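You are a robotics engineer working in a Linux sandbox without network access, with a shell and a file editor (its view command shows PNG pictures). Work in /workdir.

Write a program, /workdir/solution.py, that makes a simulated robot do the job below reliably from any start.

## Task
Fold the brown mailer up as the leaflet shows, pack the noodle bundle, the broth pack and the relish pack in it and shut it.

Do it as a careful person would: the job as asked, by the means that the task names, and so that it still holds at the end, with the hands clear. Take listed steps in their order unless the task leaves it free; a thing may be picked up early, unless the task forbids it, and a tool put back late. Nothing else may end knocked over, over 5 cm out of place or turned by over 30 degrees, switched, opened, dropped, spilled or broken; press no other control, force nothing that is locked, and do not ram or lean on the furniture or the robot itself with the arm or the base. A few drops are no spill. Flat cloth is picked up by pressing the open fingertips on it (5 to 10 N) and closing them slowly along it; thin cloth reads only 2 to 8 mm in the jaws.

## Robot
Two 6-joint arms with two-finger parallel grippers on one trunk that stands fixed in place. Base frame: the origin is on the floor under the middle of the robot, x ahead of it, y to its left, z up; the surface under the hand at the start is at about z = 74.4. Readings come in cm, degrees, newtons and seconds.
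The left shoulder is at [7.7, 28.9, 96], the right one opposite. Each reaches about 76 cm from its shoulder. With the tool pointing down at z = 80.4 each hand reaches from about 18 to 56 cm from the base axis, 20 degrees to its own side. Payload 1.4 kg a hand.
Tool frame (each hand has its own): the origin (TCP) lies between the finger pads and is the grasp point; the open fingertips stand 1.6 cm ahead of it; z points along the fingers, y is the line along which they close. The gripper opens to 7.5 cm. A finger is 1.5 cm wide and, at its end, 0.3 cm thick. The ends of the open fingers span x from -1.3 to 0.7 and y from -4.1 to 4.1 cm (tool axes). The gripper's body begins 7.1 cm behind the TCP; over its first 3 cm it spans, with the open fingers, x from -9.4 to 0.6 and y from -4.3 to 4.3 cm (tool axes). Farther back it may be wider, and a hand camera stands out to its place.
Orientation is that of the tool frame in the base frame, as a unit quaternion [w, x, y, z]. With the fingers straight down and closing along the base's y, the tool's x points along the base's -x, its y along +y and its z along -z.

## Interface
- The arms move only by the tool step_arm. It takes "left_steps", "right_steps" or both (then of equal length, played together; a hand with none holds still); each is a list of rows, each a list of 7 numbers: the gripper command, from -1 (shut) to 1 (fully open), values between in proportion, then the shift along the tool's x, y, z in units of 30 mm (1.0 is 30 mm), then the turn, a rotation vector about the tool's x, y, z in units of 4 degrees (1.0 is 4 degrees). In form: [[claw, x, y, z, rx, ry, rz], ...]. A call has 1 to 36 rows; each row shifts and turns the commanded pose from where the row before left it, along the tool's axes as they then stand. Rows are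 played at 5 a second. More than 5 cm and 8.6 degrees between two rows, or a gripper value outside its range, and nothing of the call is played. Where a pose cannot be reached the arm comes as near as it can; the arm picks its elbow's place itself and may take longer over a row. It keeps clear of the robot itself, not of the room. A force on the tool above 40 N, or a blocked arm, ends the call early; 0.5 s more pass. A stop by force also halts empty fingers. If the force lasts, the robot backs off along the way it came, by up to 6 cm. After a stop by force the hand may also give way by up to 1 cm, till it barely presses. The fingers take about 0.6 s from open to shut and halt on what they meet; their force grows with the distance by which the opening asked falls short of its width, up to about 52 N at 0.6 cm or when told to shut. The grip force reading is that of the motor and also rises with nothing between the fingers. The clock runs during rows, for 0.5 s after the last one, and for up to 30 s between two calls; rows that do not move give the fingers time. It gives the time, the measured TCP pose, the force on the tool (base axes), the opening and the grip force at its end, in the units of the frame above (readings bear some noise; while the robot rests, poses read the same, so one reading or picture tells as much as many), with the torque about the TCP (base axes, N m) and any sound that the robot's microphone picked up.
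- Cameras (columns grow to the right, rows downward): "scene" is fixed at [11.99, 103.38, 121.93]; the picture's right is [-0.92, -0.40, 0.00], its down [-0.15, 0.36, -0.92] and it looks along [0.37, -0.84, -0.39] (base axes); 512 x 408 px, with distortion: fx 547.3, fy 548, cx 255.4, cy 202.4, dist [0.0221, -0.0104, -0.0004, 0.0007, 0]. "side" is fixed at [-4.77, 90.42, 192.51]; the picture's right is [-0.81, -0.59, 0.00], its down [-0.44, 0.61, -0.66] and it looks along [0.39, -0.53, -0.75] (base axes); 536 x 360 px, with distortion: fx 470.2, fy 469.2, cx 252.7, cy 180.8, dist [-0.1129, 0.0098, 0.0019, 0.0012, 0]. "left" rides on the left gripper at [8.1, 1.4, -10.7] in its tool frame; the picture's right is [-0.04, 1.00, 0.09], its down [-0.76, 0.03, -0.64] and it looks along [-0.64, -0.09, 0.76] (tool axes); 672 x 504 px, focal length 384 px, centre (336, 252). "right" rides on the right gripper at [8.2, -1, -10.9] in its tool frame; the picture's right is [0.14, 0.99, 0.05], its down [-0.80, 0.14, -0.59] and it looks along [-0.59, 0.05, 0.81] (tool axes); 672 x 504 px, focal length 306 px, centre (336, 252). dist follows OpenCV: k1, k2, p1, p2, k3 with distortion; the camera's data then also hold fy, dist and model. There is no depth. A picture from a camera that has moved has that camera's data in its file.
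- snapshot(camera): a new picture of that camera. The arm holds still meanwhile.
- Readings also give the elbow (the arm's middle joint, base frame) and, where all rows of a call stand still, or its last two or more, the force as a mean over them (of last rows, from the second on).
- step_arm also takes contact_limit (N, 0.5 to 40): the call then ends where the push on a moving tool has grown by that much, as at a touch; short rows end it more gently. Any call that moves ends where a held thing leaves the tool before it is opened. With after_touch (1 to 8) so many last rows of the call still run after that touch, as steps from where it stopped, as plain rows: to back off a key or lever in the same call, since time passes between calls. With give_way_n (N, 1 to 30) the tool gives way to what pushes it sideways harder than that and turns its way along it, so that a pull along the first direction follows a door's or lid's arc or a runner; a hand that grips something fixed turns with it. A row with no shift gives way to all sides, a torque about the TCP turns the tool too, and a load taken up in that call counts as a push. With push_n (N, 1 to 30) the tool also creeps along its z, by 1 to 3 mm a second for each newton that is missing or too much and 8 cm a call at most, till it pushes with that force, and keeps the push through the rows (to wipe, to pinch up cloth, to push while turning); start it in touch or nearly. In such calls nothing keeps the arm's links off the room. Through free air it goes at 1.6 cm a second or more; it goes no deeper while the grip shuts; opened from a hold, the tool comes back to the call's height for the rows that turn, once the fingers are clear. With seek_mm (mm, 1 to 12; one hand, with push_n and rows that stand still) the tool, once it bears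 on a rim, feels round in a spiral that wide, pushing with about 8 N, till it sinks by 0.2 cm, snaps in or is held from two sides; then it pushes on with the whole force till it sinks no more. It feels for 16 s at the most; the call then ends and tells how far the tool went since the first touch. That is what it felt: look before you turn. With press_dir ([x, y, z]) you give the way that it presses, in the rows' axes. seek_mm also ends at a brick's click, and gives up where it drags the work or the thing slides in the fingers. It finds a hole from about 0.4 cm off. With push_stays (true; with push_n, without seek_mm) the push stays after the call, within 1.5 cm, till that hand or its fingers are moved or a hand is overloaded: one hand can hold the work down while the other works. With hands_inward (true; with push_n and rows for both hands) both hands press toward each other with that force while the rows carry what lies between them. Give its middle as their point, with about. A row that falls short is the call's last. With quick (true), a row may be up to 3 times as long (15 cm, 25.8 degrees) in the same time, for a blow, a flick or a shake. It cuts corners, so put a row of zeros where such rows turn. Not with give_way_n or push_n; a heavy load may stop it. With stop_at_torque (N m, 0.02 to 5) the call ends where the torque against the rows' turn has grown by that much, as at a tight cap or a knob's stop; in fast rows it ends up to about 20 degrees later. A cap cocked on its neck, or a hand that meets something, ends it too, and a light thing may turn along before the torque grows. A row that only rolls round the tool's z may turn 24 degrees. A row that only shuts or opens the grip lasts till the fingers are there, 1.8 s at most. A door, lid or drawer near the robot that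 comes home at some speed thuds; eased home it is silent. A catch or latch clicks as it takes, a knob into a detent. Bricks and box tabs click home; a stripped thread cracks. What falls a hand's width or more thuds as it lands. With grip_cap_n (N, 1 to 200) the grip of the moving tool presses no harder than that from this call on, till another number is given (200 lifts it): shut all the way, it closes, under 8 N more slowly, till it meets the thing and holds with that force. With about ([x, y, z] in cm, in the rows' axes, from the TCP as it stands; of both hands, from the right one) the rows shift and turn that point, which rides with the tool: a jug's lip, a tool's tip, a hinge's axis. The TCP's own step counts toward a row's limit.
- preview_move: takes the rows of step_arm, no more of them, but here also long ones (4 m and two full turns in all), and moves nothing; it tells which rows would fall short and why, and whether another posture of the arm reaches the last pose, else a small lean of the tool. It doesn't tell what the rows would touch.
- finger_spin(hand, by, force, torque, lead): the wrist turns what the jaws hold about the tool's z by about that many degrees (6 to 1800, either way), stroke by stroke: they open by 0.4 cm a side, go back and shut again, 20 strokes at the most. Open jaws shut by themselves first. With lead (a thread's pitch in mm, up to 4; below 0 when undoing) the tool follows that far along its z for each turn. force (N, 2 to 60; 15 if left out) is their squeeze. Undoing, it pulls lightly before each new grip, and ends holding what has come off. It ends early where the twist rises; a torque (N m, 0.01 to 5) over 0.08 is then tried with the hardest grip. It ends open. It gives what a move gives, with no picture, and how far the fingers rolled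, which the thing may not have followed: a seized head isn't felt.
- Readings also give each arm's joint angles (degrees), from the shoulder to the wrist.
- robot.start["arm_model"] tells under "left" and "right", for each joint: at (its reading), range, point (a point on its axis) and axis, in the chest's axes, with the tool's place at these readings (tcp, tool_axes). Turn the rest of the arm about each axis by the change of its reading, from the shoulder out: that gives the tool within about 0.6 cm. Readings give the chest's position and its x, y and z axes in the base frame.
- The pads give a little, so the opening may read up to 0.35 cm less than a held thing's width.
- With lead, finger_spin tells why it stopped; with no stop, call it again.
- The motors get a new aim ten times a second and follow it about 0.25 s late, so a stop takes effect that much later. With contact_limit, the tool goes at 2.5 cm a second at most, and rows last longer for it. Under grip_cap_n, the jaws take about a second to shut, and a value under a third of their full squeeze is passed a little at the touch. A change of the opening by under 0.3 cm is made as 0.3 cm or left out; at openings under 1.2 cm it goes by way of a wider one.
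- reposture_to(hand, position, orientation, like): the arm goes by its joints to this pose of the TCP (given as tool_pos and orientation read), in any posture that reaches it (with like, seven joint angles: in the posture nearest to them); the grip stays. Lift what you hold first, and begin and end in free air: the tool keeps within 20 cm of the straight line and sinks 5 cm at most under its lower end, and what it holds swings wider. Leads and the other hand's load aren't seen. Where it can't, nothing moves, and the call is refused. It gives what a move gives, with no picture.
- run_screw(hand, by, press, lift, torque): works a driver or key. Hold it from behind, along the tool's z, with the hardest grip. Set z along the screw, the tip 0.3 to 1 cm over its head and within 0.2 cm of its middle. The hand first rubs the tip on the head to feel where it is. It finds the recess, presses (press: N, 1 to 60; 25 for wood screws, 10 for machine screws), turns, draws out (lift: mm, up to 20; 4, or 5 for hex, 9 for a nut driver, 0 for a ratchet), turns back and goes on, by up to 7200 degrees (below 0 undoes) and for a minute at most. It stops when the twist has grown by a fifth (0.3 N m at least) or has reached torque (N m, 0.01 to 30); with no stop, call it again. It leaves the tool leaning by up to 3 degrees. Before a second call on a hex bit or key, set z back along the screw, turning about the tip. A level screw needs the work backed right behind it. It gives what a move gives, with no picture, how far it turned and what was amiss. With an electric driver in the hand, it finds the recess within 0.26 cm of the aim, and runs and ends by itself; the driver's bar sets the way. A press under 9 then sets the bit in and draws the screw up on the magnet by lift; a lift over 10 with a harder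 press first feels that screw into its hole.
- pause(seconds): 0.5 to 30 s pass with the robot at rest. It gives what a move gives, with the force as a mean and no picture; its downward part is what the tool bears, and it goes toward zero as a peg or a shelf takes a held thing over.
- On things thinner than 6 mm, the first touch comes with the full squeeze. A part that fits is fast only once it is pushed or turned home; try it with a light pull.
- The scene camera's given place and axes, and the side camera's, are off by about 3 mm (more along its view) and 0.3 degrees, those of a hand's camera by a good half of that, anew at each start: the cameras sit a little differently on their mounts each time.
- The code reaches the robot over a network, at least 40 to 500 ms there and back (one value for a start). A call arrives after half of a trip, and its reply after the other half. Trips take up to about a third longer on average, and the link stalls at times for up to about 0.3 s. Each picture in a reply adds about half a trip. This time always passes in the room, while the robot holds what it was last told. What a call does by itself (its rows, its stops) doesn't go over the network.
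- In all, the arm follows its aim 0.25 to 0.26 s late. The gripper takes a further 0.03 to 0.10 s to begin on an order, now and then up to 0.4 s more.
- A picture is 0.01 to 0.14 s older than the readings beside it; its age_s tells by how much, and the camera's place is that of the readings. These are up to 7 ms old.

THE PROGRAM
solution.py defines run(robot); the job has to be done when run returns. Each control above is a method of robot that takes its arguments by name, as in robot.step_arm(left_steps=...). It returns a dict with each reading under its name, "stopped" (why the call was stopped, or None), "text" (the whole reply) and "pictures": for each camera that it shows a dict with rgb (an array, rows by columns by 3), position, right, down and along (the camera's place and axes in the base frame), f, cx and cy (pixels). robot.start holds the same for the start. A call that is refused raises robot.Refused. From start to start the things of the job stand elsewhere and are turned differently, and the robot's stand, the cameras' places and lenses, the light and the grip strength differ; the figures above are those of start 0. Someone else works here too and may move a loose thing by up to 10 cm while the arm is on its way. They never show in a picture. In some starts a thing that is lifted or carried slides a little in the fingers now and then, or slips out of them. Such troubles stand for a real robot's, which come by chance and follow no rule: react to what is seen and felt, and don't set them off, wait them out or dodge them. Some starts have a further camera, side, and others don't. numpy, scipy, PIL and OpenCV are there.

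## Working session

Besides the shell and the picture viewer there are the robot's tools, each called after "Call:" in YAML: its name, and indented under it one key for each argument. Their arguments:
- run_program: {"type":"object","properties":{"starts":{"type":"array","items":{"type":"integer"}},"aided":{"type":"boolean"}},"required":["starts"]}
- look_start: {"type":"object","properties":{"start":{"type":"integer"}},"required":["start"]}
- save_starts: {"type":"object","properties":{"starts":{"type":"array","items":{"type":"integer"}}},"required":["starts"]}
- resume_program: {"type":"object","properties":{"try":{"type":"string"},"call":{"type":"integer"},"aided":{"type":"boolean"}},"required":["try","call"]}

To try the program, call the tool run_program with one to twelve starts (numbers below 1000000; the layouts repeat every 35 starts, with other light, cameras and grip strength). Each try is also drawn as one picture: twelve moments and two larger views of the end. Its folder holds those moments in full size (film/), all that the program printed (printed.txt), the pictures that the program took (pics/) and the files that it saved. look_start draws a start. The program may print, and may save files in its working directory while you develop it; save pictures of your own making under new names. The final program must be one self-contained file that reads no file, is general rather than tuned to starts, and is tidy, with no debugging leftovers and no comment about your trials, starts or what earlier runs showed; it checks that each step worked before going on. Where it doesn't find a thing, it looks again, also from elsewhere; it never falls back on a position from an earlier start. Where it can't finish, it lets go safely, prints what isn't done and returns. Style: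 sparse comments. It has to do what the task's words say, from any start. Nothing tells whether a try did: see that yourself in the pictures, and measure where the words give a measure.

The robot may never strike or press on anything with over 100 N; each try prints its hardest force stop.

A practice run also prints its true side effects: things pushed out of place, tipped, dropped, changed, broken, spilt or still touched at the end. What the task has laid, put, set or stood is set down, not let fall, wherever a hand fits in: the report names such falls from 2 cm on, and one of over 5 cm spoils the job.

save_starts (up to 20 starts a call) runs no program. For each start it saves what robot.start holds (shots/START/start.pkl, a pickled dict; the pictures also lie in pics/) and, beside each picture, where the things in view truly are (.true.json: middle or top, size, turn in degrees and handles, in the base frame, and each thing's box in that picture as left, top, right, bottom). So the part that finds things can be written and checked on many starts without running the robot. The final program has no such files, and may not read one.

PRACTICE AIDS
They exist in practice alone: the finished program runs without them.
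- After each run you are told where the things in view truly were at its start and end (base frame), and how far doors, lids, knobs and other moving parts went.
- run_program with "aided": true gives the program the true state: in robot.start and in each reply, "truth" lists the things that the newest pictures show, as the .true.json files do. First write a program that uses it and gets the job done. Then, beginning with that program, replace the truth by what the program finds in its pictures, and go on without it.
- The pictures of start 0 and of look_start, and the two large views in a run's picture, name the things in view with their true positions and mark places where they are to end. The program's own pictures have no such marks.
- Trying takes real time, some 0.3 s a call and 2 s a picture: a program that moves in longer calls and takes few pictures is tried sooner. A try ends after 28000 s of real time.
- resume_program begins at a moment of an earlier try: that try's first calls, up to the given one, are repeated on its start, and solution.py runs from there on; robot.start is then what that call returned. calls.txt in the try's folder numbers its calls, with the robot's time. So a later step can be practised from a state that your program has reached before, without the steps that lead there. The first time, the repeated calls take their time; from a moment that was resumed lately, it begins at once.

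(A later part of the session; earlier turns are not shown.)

Call:
run_program:
  starts: [7,32,18,10,28,33]
  aided: true

```text
start 7: the program ran to its end; ended at 114 s after 77 calls; force stops 0; side effects: none; picture: runs/051_start7/film.png
truly, at the start (base frame, cm): brown mailer middle [38.1, 10.5, 75.0], turned -102.0 degrees; noodle bundle middle [30.3, -18.6, 75.7], turned -50.0 degrees; brown mailer inside top [38.5, 10.4, 75.1], turned -102.0 degrees; broth pack middle [52.0, 48.5, 75.6], turned 17.0 degrees; relish pack middle [38.9, -39.1, 75.6], turned -151.0 degrees; brown mailer right inner wall middle [33.7, -9.5, 75.0], turned to 0.0 degrees (shut 90.0, open 0.0); brown mailer right wall top middle [34.5, -6.1, 75.0], turned to 0.0 degrees (shut 90.0, open 0.0); brown mailer right outer wall middle [35.2, -2.7, 75.0], turned to -0.0 degrees (shut 90.0, open 0.0); brown mailer right front ear middle [26.7, 0.0, 75.0], turned to -0.0 degrees (shut 90.0, open 0.0); brown mailer right back ear middle [44.1, -3.8, 75.0], turned to 0.0 degrees (shut 90.0, open 0.0); brown mailer front wall middle [29.3, 12.4, 75.0], turned to 0.0 degrees (shut 90.0, open 0.0); brown mailer left front ear middle [32.1, 24.7, 75.0], turned to -0.0 degrees (shut 90.0, open 0.0); brown mailer left outer wall middle [41.0, 23.6, 75.0], turned to -0.0 degrees (shut 90.0, open 0.0); brown mailer right lid wing middle [53.2, -4.7, 75.0], turned to 0.0 degrees (shut 90.0, open 0.0); brown mailer left wall top middle [41.7, 27.0, 75.0], turned to 0.0 degrees (shut 90.0, open 0.0); brown mailer back wall middle [47.0, 8.5, 75.0], turned to -0.0 degrees (shut 90.0, open 0.0)
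truly, at the end (base frame, cm): brown mailer middle [38.1, 10.5, 75.0], turned -102.0 degrees; noodle bundle middle [30.3, -18.6, 75.7], turned -50.0 degrees; brown mailer inside top [38.5, 10.4, 75.1], turned -102.0 degrees; broth pack middle [52.0, 48.5, 75.6], turned 17.0 degrees; relish pack middle [38.9, -39.1, 75.6], turned -151.0 degrees; brown mailer left front ear middle [32.1, 24.7, 75.0], turned to -0.0 degrees (shut 90.0, open 0.0); brown mailer left wall top middle [41.7, 27.0, 75.0], turned to 0.0 degrees (shut 90.0, open 0.0); brown mailer left inner wall middle [42.5, 30.4, 75.0], turned to 0.0 degrees (shut 90.0, open 0.0); brown mailer left outer wall middle [41.0, 23.6, 75.0], turned to -0.0 degrees (shut 90.0, open 0.0); brown mailer front wall middle [29.3, 12.4, 75.0], turned to 0.0 degrees (shut 90.0, open 0.0); brown mailer left back ear middle [49.5, 20.9, 75.0], turned to 0.0 degrees (shut 90.0, open 0.0); brown mailer right inner wall middle [33.7, -9.5, 75.0], turned to 0.0 degrees (shut 90.0, open 0.0); brown mailer right wall top middle [34.5, -6.1, 75.0], turned to 0.0 degrees (shut 90.0, open 0.0); brown mailer back wall middle [47.0, 8.5, 75.0], turned to -0.0 degrees (shut 90.0, open 0.0); brown mailer right outer wall middle [35.2, -2.7, 75.0], turned to -0.0 degrees (shut 90.0, open 0.0); brown mailer right back ear middle [44.1, -3.8, 75.0], turned to 0.0 degrees (shut 90.0, open 0.0)
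truly, parts that move: brown mailer right inner wall turns from 90 (shut) to 0 (open) degrees: 0 at the start, 0 to 0 on the way, 0 at the end; brown mailer right wall top turns from 90 (shut) to 0 (open) degrees: 0 at the start, 0 to 0 on the way, 0 at the end; brown mailer right outer wall turns from 90 (shut) to 0 (open) degrees: -0 at the start, -0 to -0 on the way, -0 at the end; brown mailer right front ear turns from 90 (shut) to 0 (open) degrees: -0 at the start, -0 to -0 on the way, -0 at the end; brown mailer right back ear turns from 90 (shut) to 0 (open) degrees: 0 at the start, 0 to 0 on the way, 0 at the end; brown mailer front wall turns from 90 (shut) to 0 (open) degrees: 0 at the start, 0 to 0 on the way, 0 at the end; brown mailer left front ear turns from 90 (shut) to 0 (open) degrees: -0 at the start, -0 to -0 on the way, -0 at the end; brown mailer left outer wall turns from 90 (shut) to 0 (open) degrees: -0 at the start, -0 to -0 on the way, -0 at the end

start 32: the program ran to its end; ended at 100 s after 77 calls; force stops 0; side effects: none; picture: runs/051_start32/film.png
truly, at the start (base frame, cm): brown mailer middle [30.6, -4.2, 73.5], turned -99.0 degrees; noodle bundle middle [41.6, 29.7, 74.2], turned 54.0 degrees; brown mailer inside top [31.0, -4.2, 73.7], turned -99.0 degrees; broth pack middle [18.7, -42.8, 74.2], turned -96.0 degrees; relish pack middle [32.3, -34.9, 74.2], turned 8.0 degrees; brown mailer front wall middle [21.7, -2.7, 73.5], turned to 0.0 degrees (shut 90.0, open 0.0); brown mailer left front ear middle [23.9, 9.8, 73.5], turned to -0.0 degrees (shut 90.0, open 0.0); brown mailer left outer wall middle [32.9, 9.2, 73.5], turned to -0.0 degrees (shut 90.0, open 0.0); brown mailer back wall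 middle [39.6, -5.6, 73.5], turned to -0.0 degrees (shut 90.0, open 0.0); brown mailer left wall top middle [33.4, 12.6, 73.5], turned to 0.0 degrees (shut 90.0, open 0.0); brown mailer left back ear middle [41.5, 6.8, 73.5], turned to 0.0 degrees (shut 90.0, open 0.0); brown mailer left inner wall middle [34.0, 16.0, 73.5], turned to 0.0 degrees (shut 90.0, open 0.0); brown mailer right front ear middle [19.8, -15.1, 73.5], turned to -0.0 degrees (shut 90.0, open 0.0); brown mailer right outer wall middle [28.4, -17.5, 73.5], turned to -0.0 degrees (shut 90.0, open 0.0); brown mailer right back ear middle [37.4, -18.1, 73.5], turned to 0.0 degrees (shut 90.0, open 0.0); brown mailer right inner wall middle [27.3, -24.3, 73.5], turned to 0.0 degrees (shut 90.0, open 0.0)
truly, at the end (base frame, cm): brown mailer middle [30.6, -4.2, 73.5], turned -99.0 degrees; noodle bundle middle [41.6, 29.7, 74.2], turned 54.0 degrees; brown mailer inside top [31.0, -4.2, 73.7], turned -99.0 degrees; broth pack middle [18.7, -42.8, 74.2], turned -96.0 degrees; relish pack middle [32.3, -34.9, 74.2], turned 8.0 degrees; brown mailer right inner wall middle [27.3, -24.3, 73.5], turned to 0.0 degrees (shut 90.0, open 0.0); brown mailer right wall top middle [27.9, -20.9, 73.5], turned to 0.0 degrees (shut 90.0, open 0.0); brown mailer right outer wall middle [28.4, -17.5, 73.5], turned to -0.0 degrees (shut 90.0, open 0.0); brown mailer right back ear middle [37.4, -18.1, 73.5], turned to 0.0 degrees (shut 90.0, open 0.0); brown mailer left inner wall middle [34.0, 16.0, 73.5], turned to 0.0 degrees (shut 90.0, open 0.0); brown mailer left wall top middle [33.4, 12.6, 73.5], turned to 0.0 degrees (shut 90.0, open 0.0); brown mailer right lid wing middle [46.5, -18.5, 73.5], turned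 to 0.0 degrees (shut 90.0, open 0.0); brown mailer right front ear middle [19.8, -15.1, 73.5], turned to -0.0 degrees (shut 90.0, open 0.0); brown mailer left outer wall middle [32.9, 9.2, 73.5], turned to -0.0 degrees (shut 90.0, open 0.0); brown mailer left front ear middle [23.9, 9.8, 73.5], turned to -0.0 degrees (shut 90.0, open 0.0); brown mailer back wall middle [39.6, -5.6, 73.5], turned to -0.0 degrees (shut 90.0, open 0.0)
truly, parts that move: brown mailer front wall turns from 90 (shut) to 0 (open) degrees: 0 at the start, 0 to 0 on the way, 0 at the end; brown mailer left front ear turns from 90 (shut) to 0 (open) degrees: -0 at the start, -0 to -0 on the way, -0 at the end; brown mailer left outer wall turns from 90 (shut) to 0 (open) degrees: -0 at the start, -0 to -0 on the way, -0 at the end; brown mailer back wall turns from 90 (shut) to 0 (open) degrees: -0 at the start, -0 to -0 on the way, -0 at the end; brown mailer left wall top turns from 90 (shut) to 0 (open) degrees: 0 at the start, 0 to 0 on the way, 0 at the end; brown mailer left back ear turns from 90 (shut) to 0 (open) degrees: 0 at the start, 0 to 0 on the way, 0 at the end; brown mailer left inner wall turns from 90 (shut) to 0 (open) degrees: 0 at the start, 0 to 0 on the way, 0 at the end; brown mailer right front ear turns from 90 (shut) to 0 (open) degrees: -0 at the start, -0 to -0 on the way, -0 at the end

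start 18: the program ran to its end; ended at 105 s after 77 calls; force stops 0; side effects: none; picture: runs/051_start18/film.png
truly, at the start (base frame, cm): brown mailer middle [44.2, 10.8, 73.2], turned -65.0 degrees; noodle bundle middle [53.5, 44.3, 73.9], turned -89.0 degrees; brown mailer inside top [44.6, 11.0, 73.4], turned -65.0 degrees; broth pack middle [39.3, -26.9, 73.8], turned -101.0 degrees; relish pack middle [57.8, -17.4, 73.8], turned 165.0 degrees; brown mailer left wall top middle [37.2, 26.3, 73.2], turned to 0.0 degrees (shut 90.0, open 0.0); brown mailer left outer wall middle [38.6, 23.1, 73.2], turned to -0.0 degrees (shut 90.0, open 0.0); brown mailer left inner wall middle [35.7, 29.4, 73.2], turned to 0.0 degrees (shut 90.0, open 0.0); brown mailer left front ear middle [30.9, 18.6, 73.2], turned to -0.0 degrees (shut 90.0, open 0.0); brown mailer left back ear middle [47.1, 26.0, 73.2], turned to 0.0 degrees (shut 90.0, open 0.0); brown mailer front wall middle [36.0, 7.1, 73.2], turned to 0.0 degrees (shut 90.0, open 0.0); brown mailer back wall middle [52.5, 14.6, 73.2], turned to -0.0 degrees (shut 90.0, open 0.0); brown mailer left lid wing middle [55.8, 28.8, 73.2], turned to 0.0 degrees (shut 90.0, open 0.0); brown mailer right front ear middle [41.3, -4.4, 73.2], turned to -0.0 degrees (shut 90.0, open 0.0); brown mailer lid middle [60.5, 18.3, 73.2], turned to -0.0 degrees (shut 90.0, open 0.0); brown mailer right outer wall middle [49.8, -1.5, 73.2], turned to -0.0 degrees (shut 90.0, open 0.0)
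truly, at the end (base frame, cm): brown mailer middle [44.2, 10.8, 73.2], turned -65.0 degrees; noodle bundle middle [53.5, 44.3, 73.9], turned -89.0 degrees; brown mailer inside top [44.6, 11.0, 73.4], turned -65.0 degrees; broth pack middle [39.3, -26.9, 73.8], turned -101.0 degrees; relish pack middle [57.8, -17.4, 73.8], turned 165.0 degrees; brown mailer left inner wall middle [35.7, 29.4, 73.2], turned to 0.0 degrees (shut 90.0, open 0.0); brown mailer left wall top middle [37.2, 26.3, 73.2], turned to 0.0 degrees (shut 90.0, open 0.0); brown mailer left outer wall middle [38.6, 23.1, 73.2], turned to -0.0 degrees (shut 90.0, open 0.0); brown mailer left front ear middle [30.9, 18.6, 73.2], turned to -0.0 degrees (shut 90.0, open 0.0); brown mailer left back ear middle [47.1, 26.0, 73.2], turned to 0.0 degrees (shut 90.0, open 0.0); brown mailer front wall middle [36.0, 7.1, 73.2], turned to 0.0 degrees (shut 90.0, open 0.0); brown mailer left lid wing middle [55.8, 28.8, 73.2], turned to 0.0 degrees (shut 90.0, open 0.0); brown mailer back wall middle [52.5, 14.6, 73.2], turned to -0.0 degrees (shut 90.0, open 0.0); brown mailer right front ear middle [41.3, -4.4, 73.2], turned to -0.0 degrees (shut 90.0, open 0.0); brown mailer right inner wall middle [52.7, -7.8, 73.2], turned to 0.0 degrees (shut 90.0, open 0.0); brown mailer lid middle [60.5, 18.3, 73.2], turned to -0.0 degrees (shut 90.0, open 0.0)
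truly, parts that move: brown mailer left wall top turns from 90 (shut) to 0 (open) degrees: 0 at the start, 0 to 0 on the way, 0 at the end; brown mailer left outer wall turns from 90 (shut) to 0 (open) degrees: -0 at the start, -0 to -0 on the way, -0 at the end; brown mailer left inner wall turns from 90 (shut) to 0 (open) degrees: 0 at the start, 0 to 0 on the way, 0 at the end; brown mailer left front ear turns from 90 (shut) to 0 (open) degrees: -0 at the start, -0 to -0 on the way, -0 at the end; brown mailer left back ear turns from 90 (shut) to 0 (open) degrees: 0 at the start, 0 to 0 on the way, 0 at the end; brown mailer front wall turns from 90 (shut) to 0 (open) degrees: 0 at the start, 0 to 0 on the way, 0 at the end; brown mailer back wall turns from 90 (shut) to 0 (open) degrees: -0 at the start, -0 to -0 on the way, -0 at the end; brown mailer left lid wing turns from 90 (shut) to 0 (open) degrees: 0 at the start, 0 to 0 on the way, 0 at the end

start 10: the program ran to its end; ended at 95 s after 77 calls; force stops 0; side effects: none; picture: runs/051_start10/film.png
truly, at the start (base frame, cm): brown mailer middle [43.1, -0.3, 73.7], turned -152.0 degrees; noodle bundle middle [33.2, -28.5, 74.4], turned 54.0 degrees; brown mailer inside top [43.3, -0.7, 73.9], turned -152.0 degrees; broth pack middle [63.0, -39.2, 74.3], turned -161.0 degrees; relish pack middle [42.8, 21.9, 74.4], turned -9.0 degrees; brown mailer right front ear middle [27.8, 1.5, 73.7], turned to -0.0 degrees (shut 90.0, open 0.0); brown mailer right inner wall middle [25.2, -10.1, 73.7], turned to -0.0 degrees (shut 90.0, open 0.0); brown mailer right back ear middle [36.3, -14.2, 73.7], turned to 0.0 degrees (shut 90.0, open 0.0); brown mailer right wall top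 middle [28.2, -8.4, 73.7], turned to -0.0 degrees (shut 90.0, open 0.0); brown mailer right outer wall middle [31.2, -6.8, 73.7], turned to -0.0 degrees (shut 90.0, open 0.0); brown mailer front wall middle [38.8, 7.6, 73.7], turned to 0.0 degrees (shut 90.0, open 0.0); brown mailer right lid wing middle [41.6, -21.7, 73.7], turned to 0.0 degrees (shut 90.0, open 0.0); brown mailer back wall middle [47.4, -8.3, 73.7], turned to -0.0 degrees (shut 90.0, open 0.0); brown mailer lid middle [51.7, -16.1, 73.7], turned to -0.0 degrees (shut 90.0, open 0.0); brown mailer left front ear middle [49.9, 13.5, 73.7], turned to -0.0 degrees (shut 90.0, open 0.0); brown mailer tuck flap middle [55.7, -23.6, 73.7], turned to -0.0 degrees (shut 90.0, open 0.0)
truly, at the end (base frame, cm): brown mailer middle [43.1, -0.3, 73.7], turned -152.0 degrees; noodle bundle middle [33.2, -28.5, 74.4], turned 54.0 degrees; brown mailer inside top [43.3, -0.7, 73.9], turned -152.0 degrees; broth pack middle [63.0, -39.2, 74.3], turned -161.0 degrees; relish pack middle [42.8, 21.9, 74.4], turned -9.0 degrees; brown mailer right lid wing middle [41.6, -21.7, 73.7], turned to 0.0 degrees (shut 90.0, open 0.0); brown mailer right back ear middle [36.3, -14.2, 73.7], turned to 0.0 degrees (shut 90.0, open 0.0); brown mailer right inner wall middle [25.2, -10.1, 73.7], turned to -0.0 degrees (shut 90.0, open 0.0); brown mailer right wall top middle [28.2, -8.4, 73.7], turned to -0.0 degrees (shut 90.0, open 0.0); brown mailer right outer wall middle [31.2, -6.8, 73.7], turned to -0.0 degrees (shut 90.0, open 0.0); brown mailer front wall middle [38.8, 7.6, 73.7], turned to 0.0 degrees (shut 90.0, open 0.0); brown mailer lid middle [51.7, -16.1, 73.7], turned to -0.0 degrees (shut 90.0, open 0.0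); brown mailer left front ear middle [49.9, 13.5, 73.7], turned to -0.0 degrees (shut 90.0, open 0.0); brown mailer tuck flap middle [55.7, -23.6, 73.7], turned to -0.0 degrees (shut 90.0, open 0.0); brown mailer back wall middle [47.4, -8.3, 73.7], turned to -0.0 degrees (shut 90.0, open 0.0); brown mailer right front ear middle [27.8, 1.5, 73.7], turned to -0.0 degrees (shut 90.0, open 0.0)
truly, parts that move: brown mailer right front ear turns from 90 (shut) to 0 (open) degrees: -0 at the start, -0 to -0 on the way, -0 at the end; brown mailer right inner wall turns from 90 (shut) to 0 (open) degrees: -0 at the start, -0 to -0 on the way, -0 at the end; brown mailer right back ear turns from 90 (shut) to 0 (open) degrees: 0 at the start, 0 to 0 on the way, 0 at the end; brown mailer right wall top turns from 90 (shut) to 0 (open) degrees: -0 at the start, -0 to -0 on the way, -0 at the end; brown mailer right outer wall turns from 90 (shut) to 0 (open) degrees: -0 at the start, -0 to -0 on the way, -0 at the end; brown mailer front wall turns from 90 (shut) to 0 (open) degrees: 0 at the start, 0 to 0 on the way, 0 at the end; brown mailer right lid wing turns from 90 (shut) to 0 (open) degrees: 0 at the start, 0 to 0 on the way, 0 at the end; brown mailer back wall turns from 90 (shut) to 0 (open) degrees: -0 at the start, -0 to -0 on the way, -0 at the end

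start 28: the program ran to its end; ended at 95 s after 77 calls; force stops 0; side effects: none; picture: runs/051_start28/film.png
truly, at the start (base frame, cm): brown mailer middle [36.1, 10.8, 75.0], turned 146.0 degrees; noodle bundle middle [39.7, 40.9, 75.7], turned 74.0 degrees; brown mailer inside top [35.9, 10.5, 75.2], turned 146.0 degrees; broth pack middle [22.8, -35.1, 75.7], turned -88.0 degrees; relish pack middle [22.6, -23.0, 75.7], turned 170.0 degrees; brown mailer tuck flap middle [21.2, -11.1, 75.0], turned to -0.0 degrees (shut 90.0, open 0.0); brown mailer lid middle [26.0, -4.0, 75.0], turned to -0.0 degrees (shut 90.0, open 0.0); brown mailer right outer wall middle [24.9, 18.4, 75.0], turned to -0.0 degrees (shut 90.0, open 0.0); brown mailer left lid wing middle [35.5, -10.5, 75.0], turned to 0.0 degrees (shut 90.0, open 0.0); brown mailer right wall top middle [22.1, 20.4, 75.0], turned to -0.0 degrees (shut 90.0, open 0.0); brown mailer right front ear middle [30.7, 25.3, 75.0], turned to -0.0 degrees (shut 90.0, open 0.0); brown mailer right inner wall middle [19.2, 22.3, 75.0], turned to -0.0 degrees (shut 90.0, open 0.0); brown mailer right back ear middle [20.7, 10.6, 75.0], turned to 0.0 degrees (shut 90.0, open 0.0); brown mailer front wall middle [41.2, 18.3, 75.0], turned to 0.0 degrees (shut 90.0, open 0.0); brown mailer back wall middle [31.0, 3.3, 75.0], turned to -0.0 degrees (shut 90.0, open 0.0); brown mailer right lid wing middle [16.4, 2.4, 75.0], turned to 0.0 degrees (shut 90.0, open 0.0)
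truly, at the end (base frame, cm): brown mailer middle [36.1, 10.8, 75.0], turned 146.0 degrees; noodle bundle middle [39.7, 40.9, 75.7], turned 74.0 degrees; brown mailer inside top [35.9, 10.5, 75.2], turned 146.0 degrees; broth pack middle [22.8, -35.1, 75.7], turned -88.0 degrees; relish pack middle [22.6, -23.0, 75.7], turned 170.0 degrees; brown mailer right front ear middle [30.7, 25.3, 75.0], turned to -0.0 degrees (shut 90.0, open 0.0); brown mailer right outer wall middle [24.9, 18.4, 75.0], turned to -0.0 degrees (shut 90.0, open 0.0); brown mailer right wall top middle [22.1, 20.4, 75.0], turned to -0.0 degrees (shut 90.0, open 0.0); brown mailer front wall middle [41.2, 18.3, 75.0], turned to 0.0 degrees (shut 90.0, open 0.0); brown mailer right inner wall middle [19.2, 22.3, 75.0], turned to -0.0 degrees (shut 90.0, open 0.0); brown mailer left lid wing middle [35.5, -10.5, 75.0], turned to 0.0 degrees (shut 90.0, open 0.0); brown mailer tuck flap middle [21.2, -11.1, 75.0], turned to -0.0 degrees (shut 90.0, open 0.0); brown mailer right back ear middle [20.7, 10.6, 75.0], turned to 0.0 degrees (shut 90.0, open 0.0); brown mailer back wall middle [31.0, 3.3, 75.0], turned to -0.0 degrees (shut 90.0, open 0.0); brown mailer lid middle [26.0, -4.0, 75.0], turned to -0.0 degrees (shut 90.0, open 0.0); brown mailer left front ear middle [51.6, 11.1, 75.0], turned to -0.0 degrees (shut 90.0, open 0.0)
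truly, parts that move: brown mailer tuck flap turns from 90 (shut) to 0 (open) degrees: -0 at the start, -0 to -0 on the way, -0 at the end; brown mailer lid turns from 90 (shut) to 0 (open) degrees: -0 at the start, -0 to -0 on the way, -0 at the end; brown mailer right outer wall turns from 90 (shut) to 0 (open) degrees: -0 at the start, -0 to -0 on the way, -0 at the end; brown mailer left lid wing turns from 90 (shut) to 0 (open) degrees: 0 at the start, 0 to 0 on the way, 0 at the end; brown mailer right wall top turns from 90 (shut) to 0 (open) degrees: -0 at the start, -0 to -0 on the way, -0 at the end; brown mailer right front ear turns from 90 (shut) to 0 (open) degrees: -0 at the start, -0 to -0 on the way, -0 at the end; brown mailer right inner wall turns from 90 (shut) to 0 (open) degrees: -0 at the start, -0 to -0 on the way, -0 at the end; brown mailer right back ear turns from 90 (shut) to 0 (open) degrees: 0 at the start, 0 to 0 on the way, 0 at the end

start 33: the program ran to its end; ended at 89 s after 77 calls; force stops 0; side effects: none; picture: runs/051_start33/film.png
truly, at the start (base frame, cm): brown mailer middle [44.5, -3.4, 73.3], turned -120.0 degrees; noodle bundle middle [57.1, 24.8, 73.9], turned -73.0 degrees; brown mailer inside top [44.8, -3.6, 73.4], turned -120.0 degrees; broth pack middle [62.0, -46.6, 73.9], turned -9.0 degrees; relish pack middle [72.0, -25.2, 73.9], turned -177.0 degrees; brown mailer right inner wall middle [34.2, -21.0, 73.3], turned to 0.0 degrees (shut 90.0, open 0.0); brown mailer right wall top middle [35.9, -18.0, 73.3], turned to 0.0 degrees (shut 90.0, open 0.0); brown mailer front wall middle [36.7, 1.2, 73.3], turned to 0.0 degrees (shut 90.0, open 0.0); brown mailer right outer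 wall middle [37.7, -15.0, 73.3], turned to -0.0 degrees (shut 90.0, open 0.0); brown mailer left front ear middle [43.1, 12.0, 73.3], turned to -0.0 degrees (shut 90.0, open 0.0); brown mailer right front ear middle [30.4, -9.8, 73.3], turned to -0.0 degrees (shut 90.0, open 0.0); brown mailer right back ear middle [45.8, -18.8, 73.3], turned to 0.0 degrees (shut 90.0, open 0.0); brown mailer left outer wall middle [51.3, 8.3, 73.3], turned to -0.0 degrees (shut 90.0, open 0.0); brown mailer left wall top middle [53.0, 11.3, 73.3], turned to 0.0 degrees (shut 90.0, open 0.0); brown mailer right lid wing middle [54.3, -22.4, 73.3], turned to 0.0 degrees (shut 90.0, open 0.0); brown mailer left inner wall middle [54.7, 14.3, 73.3], turned to 0.0 degrees (shut 90.0, open 0.0)
truly, at the end (base frame, cm): brown mailer middle [44.5, -3.4, 73.3], turned -120.0 degrees; noodle bundle middle [57.1, 24.8, 73.9], turned -73.0 degrees; brown mailer inside top [44.8, -3.6, 73.4], turned -120.0 degrees; broth pack middle [62.0, -46.6, 73.9], turned -9.0 degrees; relish pack middle [72.0, -25.2, 73.9], turned -177.0 degrees; brown mailer right inner wall middle [34.2, -21.0, 73.3], turned to 0.0 degrees (shut 90.0, open 0.0); brown mailer right wall top middle [35.9, -18.0, 73.3], turned to 0.0 degrees (shut 90.0, open 0.0); brown mailer right outer wall middle [37.7, -15.0, 73.3], turned to -0.0 degrees (shut 90.0, open 0.0); brown mailer right back ear middle [45.8, -18.8, 73.3], turned to 0.0 degrees (shut 90.0, open 0.0); brown mailer right front ear middle [30.4, -9.8, 73.3], turned to -0.0 degrees (shut 90.0, open 0.0); brown mailer left front ear middle [43.1, 12.0, 73.3], turned to -0.0 degrees (shut 90.0, open 0.0); brown mailer right lid wing middle [54.3, -22.4, 73.3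], turned to 0.0 degrees (shut 90.0, open 0.0); brown mailer left inner wall middle [54.7, 14.3, 73.3], turned to 0.0 degrees (shut 90.0, open 0.0); brown mailer left wall top middle [53.0, 11.3, 73.3], turned to 0.0 degrees (shut 90.0, open 0.0); brown mailer left outer wall middle [51.3, 8.3, 73.3], turned to -0.0 degrees (shut 90.0, open 0.0); brown mailer front wall middle [36.7, 1.2, 73.3], turned to 0.0 degrees (shut 90.0, open 0.0)
truly, parts that move: brown mailer right inner wall turns from 90 (shut) to 0 (open) degrees: 0 at the start, 0 to 0 on the way, 0 at the end; brown mailer right wall top turns from 90 (shut) to 0 (open) degrees: 0 at the start, 0 to 0 on the way, 0 at the end; brown mailer front wall turns from 90 (shut) to 0 (open) degrees: 0 at the start, 0 to 0 on the way, 0 at the end; brown mailer right outer wall turns from 90 (shut) to 0 (open) degrees: -0 at the start, -0 to -0 on the way, -0 at the end; brown mailer left front ear turns from 90 (shut) to 0 (open) degrees: -0 at the start, -0 to -0 on the way, -0 at the end; brown mailer right front ear turns from 90 (shut) to 0 (open) degrees: -0 at the start, -0 to -0 on the way, -0 at the end; brown mailer right back ear turns from 90 (shut) to 0 (open) degrees: 0 at the start, 0 to 0 on the way, 0 at the end; brown mailer left outer wall turns from 90 (shut) to 0 (open) degrees: -0 at the start, -0 to -0 on the way, -0 at the end
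```

```bash
cd /workdir/dev; tail -n 9 ../runs/051*/log.txt
```

```text
==> ../runs/051_start10/log.txt <==
[0.02 0.06 0.11] 0.005881926049138109 0.06040238551981035 [213, 148, 167, 208, 198, 111, 103, 124, 150, 122, 134, 137, 143, 102, 118, 176, 85, 76, 120, 110, 162, 144, 126, 142, 149, 122, 164, 150, 124, 104]
[ 0.2   0.71  0.79 -0.4   0.21 -0.67  0.2  -0.05 -0.07 -0.12  0.02  0.08  0.25 -1.54]
[ 0.02  0.45  0.52 -0.5  -0.81 -1.31  0.05 -0.1  -0.07 -0.12 -0.03  0.06 -0.15 -1.1 ]

==> ../runs/051_start18/log.txt <==
[ 0.4  -0.01 -0.06] 0.03187086325511524 0.0720072678027489 [216, 164, 121, 156, 161, 184, 108, 86, 126, 115, 116, 163, 114, 102, 171, 141, 89, 62, 49, 98, 127, 122, 160, 136, 134, 74, 90, 187, 67, 48]
[-0.25  0.25  0.17  2.   -1.71  3.61  1.07  0.07 -0.25  0.11  0.17  0.27  0.39 -0.44]
[-0.2   0.23  0.02 -2.99  0.11  1.68 -1.3  -0.03  0.   -0.02  0.03  0.02 -0.49 -0.66]

==> ../runs/051_start28/log.txt <==
[0.45 0.08 0.32] -0.17284322731423604 0.06842522826530203 [188, 131, 108, 149, 157, 137, 104, 108, 146, 107, 99, 111, 112, 104, 128, 113, 58, 68, 122, 96, 152, 125, 134, 132, 112, 89, 153, 112, 57, 64]
[ 0.35  0.19  0.28  2.67  1.28 -3.84  0.8  -0.25 -0.07  0.05  0.16  0.01  0.35 -0.82]
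[ 0.42 -0.06  0.38  2.39  1.09 -0.38  0.57  0.34 -0.02  0.04  0.07 -0.03 -0.3  -0.62]

==> ../runs/051_start32/log.txt <==
[ 0.25 -0.15  0.26] -0.15846864754782794 0.05730929234677236 [222, 131, 110, 187, 217, 60, 98, 88, 146, 120, 122, 173, 117, 90, 177, 107, 24, 22, 124, 93, 139, 109, 116, 135, 127, 111, 156, 141, 74, 81]
[-0.16  0.17  0.12  0.68 -0.55  5.67 -0.    0.   -0.09 -0.25  0.03  0.16  0.49 -0.83]
[ 0.35 -0.11  0.33  0.31  2.04 -0.37 -0.1   0.1   0.05 -0.17  0.03 -0.37 -0.18 -0.41]

==> ../runs/051_start33/log.txt <==
[ 0.16 -0.38  0.42] -0.19081709175840506 0.07470597004961108 [208, 153, 153, 171, 142, 128, 97, 88, 127, 137, 152, 131, 147, 115, 123, 192, 106, 96, 107, 80, 124, 121, 126, 146, 135, 109, 157, 149, 105, 80]
[ 0.47  0.02  0.14  2.46  0.44 -3.89  0.64 -0.36 -0.27  0.07  0.09 -0.02  0.37 -1.17]
[ 0.99 -0.05  0.19  3.27  3.07 -3.2   0.9   0.55 -0.16  0.02  0.01 -0.05 -0.3  -0.69]

==> ../runs/051_start7/log.txt <==
[-0.03  0.07  0.41] -0.07061194055711277 0.0717582746345622 [200, 162, 154, 207, 180, 155, 87, 98, 142, 107, 113, 156, 131, 115, 159, 142, 102, 93, 105, 130, 172, 176, 160, 143, 177, 134, 152, 199, 78, 78]
[ 0.35  0.27  0.25  3.91  0.94  1.77  1.68 -0.02 -0.16 -0.46 -0.13  0.44  0.46 -0.86]
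[ 0.35 -0.14 -0.54 -1.68  1.14 -1.39 -0.98  0.37 -0.2   0.44 -0.01 -0.34  0.12 -0.59]
```

```bash
cd /workdir/dev; ls -la; wc -l *.py; cat b.sh
```

```text
total 1568
drwxr-xr-x 2 agent agent    4096 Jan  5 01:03 .
drwxr-xr-x 7 agent agent    4096 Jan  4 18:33 ..
-rw-r--r-- 1 agent agent     656 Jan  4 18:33 H.npy
-rw-r--r-- 1 agent agent    5194 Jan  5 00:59 aid.py
-rwxr-xr-x 1 agent agent      78 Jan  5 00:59 b.sh
-rw-r--r-- 1 agent agent    2519 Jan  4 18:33 base0.py
-rw-r--r-- 1 agent agent     411 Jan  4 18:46 body.py
-rw-r--r-- 1 agent agent    2295 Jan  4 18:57 boxm.py
-rw-r--r-- 1 agent agent    1021 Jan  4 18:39 cal.pkl
-rw-r--r-- 1 agent agent      30 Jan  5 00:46 cfg.txt
-rw-r--r-- 1 agent agent     980 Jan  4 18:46 coll.py
-rw-r--r-- 1 agent agent    1920 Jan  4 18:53 coll2.py
-rw-r--r-- 1 agent agent   13316 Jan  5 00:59 core.py
-rw-r--r-- 1 agent agent    1460 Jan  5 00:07 crease.py
-rwxr-xr-x 1 agent agent     940 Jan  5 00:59 d.sh
-rwxr-xr-x 1 agent agent     148 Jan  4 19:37 dry.sh
-rw-r--r-- 1 agent agent    2332 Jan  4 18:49 e1.py
-rw-r--r-- 1 agent agent    1718 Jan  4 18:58 e2.py
-rw-r--r-- 1 agent agent    1830 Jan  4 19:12 e3.py
-rw-r--r-- 1 agent agent    2041 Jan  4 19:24 e4.py
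-rw-r--r-- 1 agent agent    2071 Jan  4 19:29 e5.py
-rw-r--r-- 1 agent agent    2079 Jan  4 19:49 e6.py
-rw-r--r-- 1 agent agent    1290 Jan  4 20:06 e7.py
-rw-r--r-- 1 agent agent 1321812 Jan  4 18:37 err.pkl
-rw-r--r-- 1 agent agent     921 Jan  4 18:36 err1.py
-rw-r--r-- 1 agent agent    1628 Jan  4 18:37 err2.py
-rw-r--r-- 1 agent agent   12006 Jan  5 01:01 eye.py
-rw-r--r-- 1 agent agent    4873 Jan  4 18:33 flat.py
-rw-r--r-- 1 agent agent     459 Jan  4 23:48 fm.py
-rw-r--r-- 1 agent agent   16761 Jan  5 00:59 fold.py
-rwxr-xr-x 1 agent agent     113 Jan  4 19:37 last.sh
-rw-r--r-- 1 agent agent     236 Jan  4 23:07 lg.py
-rw-r--r-- 1 agent agent    7461 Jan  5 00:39 lid.py
-rw-r--r-- 1 agent agent    6322 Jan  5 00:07 lid_v1.py
-rw-r--r-- 1 agent agent    7110 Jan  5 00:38 lid_v2.py
-rw-r--r-- 1 agent agent    1232 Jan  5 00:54 maps.py
-rwxr-xr-x 1 agent agent      55 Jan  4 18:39 mk.sh
-rwxr-xr-x 1 agent agent      78 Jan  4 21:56 py
-rw-r--r-- 1 agent agent     710 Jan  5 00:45 q.py
-rw-r--r-- 1 agent agent    1307 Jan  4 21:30 reach.py
-rw-r--r-- 1 agent agent    1564 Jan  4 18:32 rect.py
-rw-r--r-- 1 agent agent    2051 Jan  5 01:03 room.py
-rw-r--r-- 1 agent agent    1779 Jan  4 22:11 rs.py
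-rw-r--r-- 1 agent agent   15710 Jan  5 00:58 sim.py
-rw-r--r-- 1 agent agent    1032 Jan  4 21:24 st.py
-rw-r--r-- 1 agent agent    1488 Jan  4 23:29 t1.py
-rw-r--r-- 1 agent agent     224 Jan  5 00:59 t2.py
-rw-r--r-- 1 agent agent     964 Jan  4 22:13 top.py
-rw-r--r-- 1 agent agent     313 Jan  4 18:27 tr.py
-rw-r--r-- 1 agent agent    1733 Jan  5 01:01 vt.py
-rw-r--r-- 1 agent agent     916 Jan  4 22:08 wr.py
-rw-r--r-- 1 agent agent     652 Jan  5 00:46 x.py
    81 aid.py
    51 base0.py
     6 body.py
    50 boxm.py
    16 coll.py
    33 coll2.py
   319 core.py
    20 crease.py
    44 e1.py
    28 e2.py
    27 e3.py
    30 e4.py
    32 e5.py
    35 e6.py
    21 e7.py
    18 err1.py
    29 err2.py
   246 eye.py
    71 flat.py
     5 fm.py
   369 fold.py
     3 lg.py
   158 lid.py
   132 lid_v1.py
   147 lid_v2.py
    22 maps.py
     9 q.py
    18 reach.py
    23 rect.py
    40 room.py
    35 rs.py
   182 sim.py
    14 st.py
    15 t1.py
     4 t2.py
    16 top.py
     8 tr.py
    32 vt.py
    12 wr.py
    13 x.py
  2414 total
#!/bin/bash
./mk.sh core.py boxm.py eye.py room.py fold.py lid.py aid.py "$@"
```

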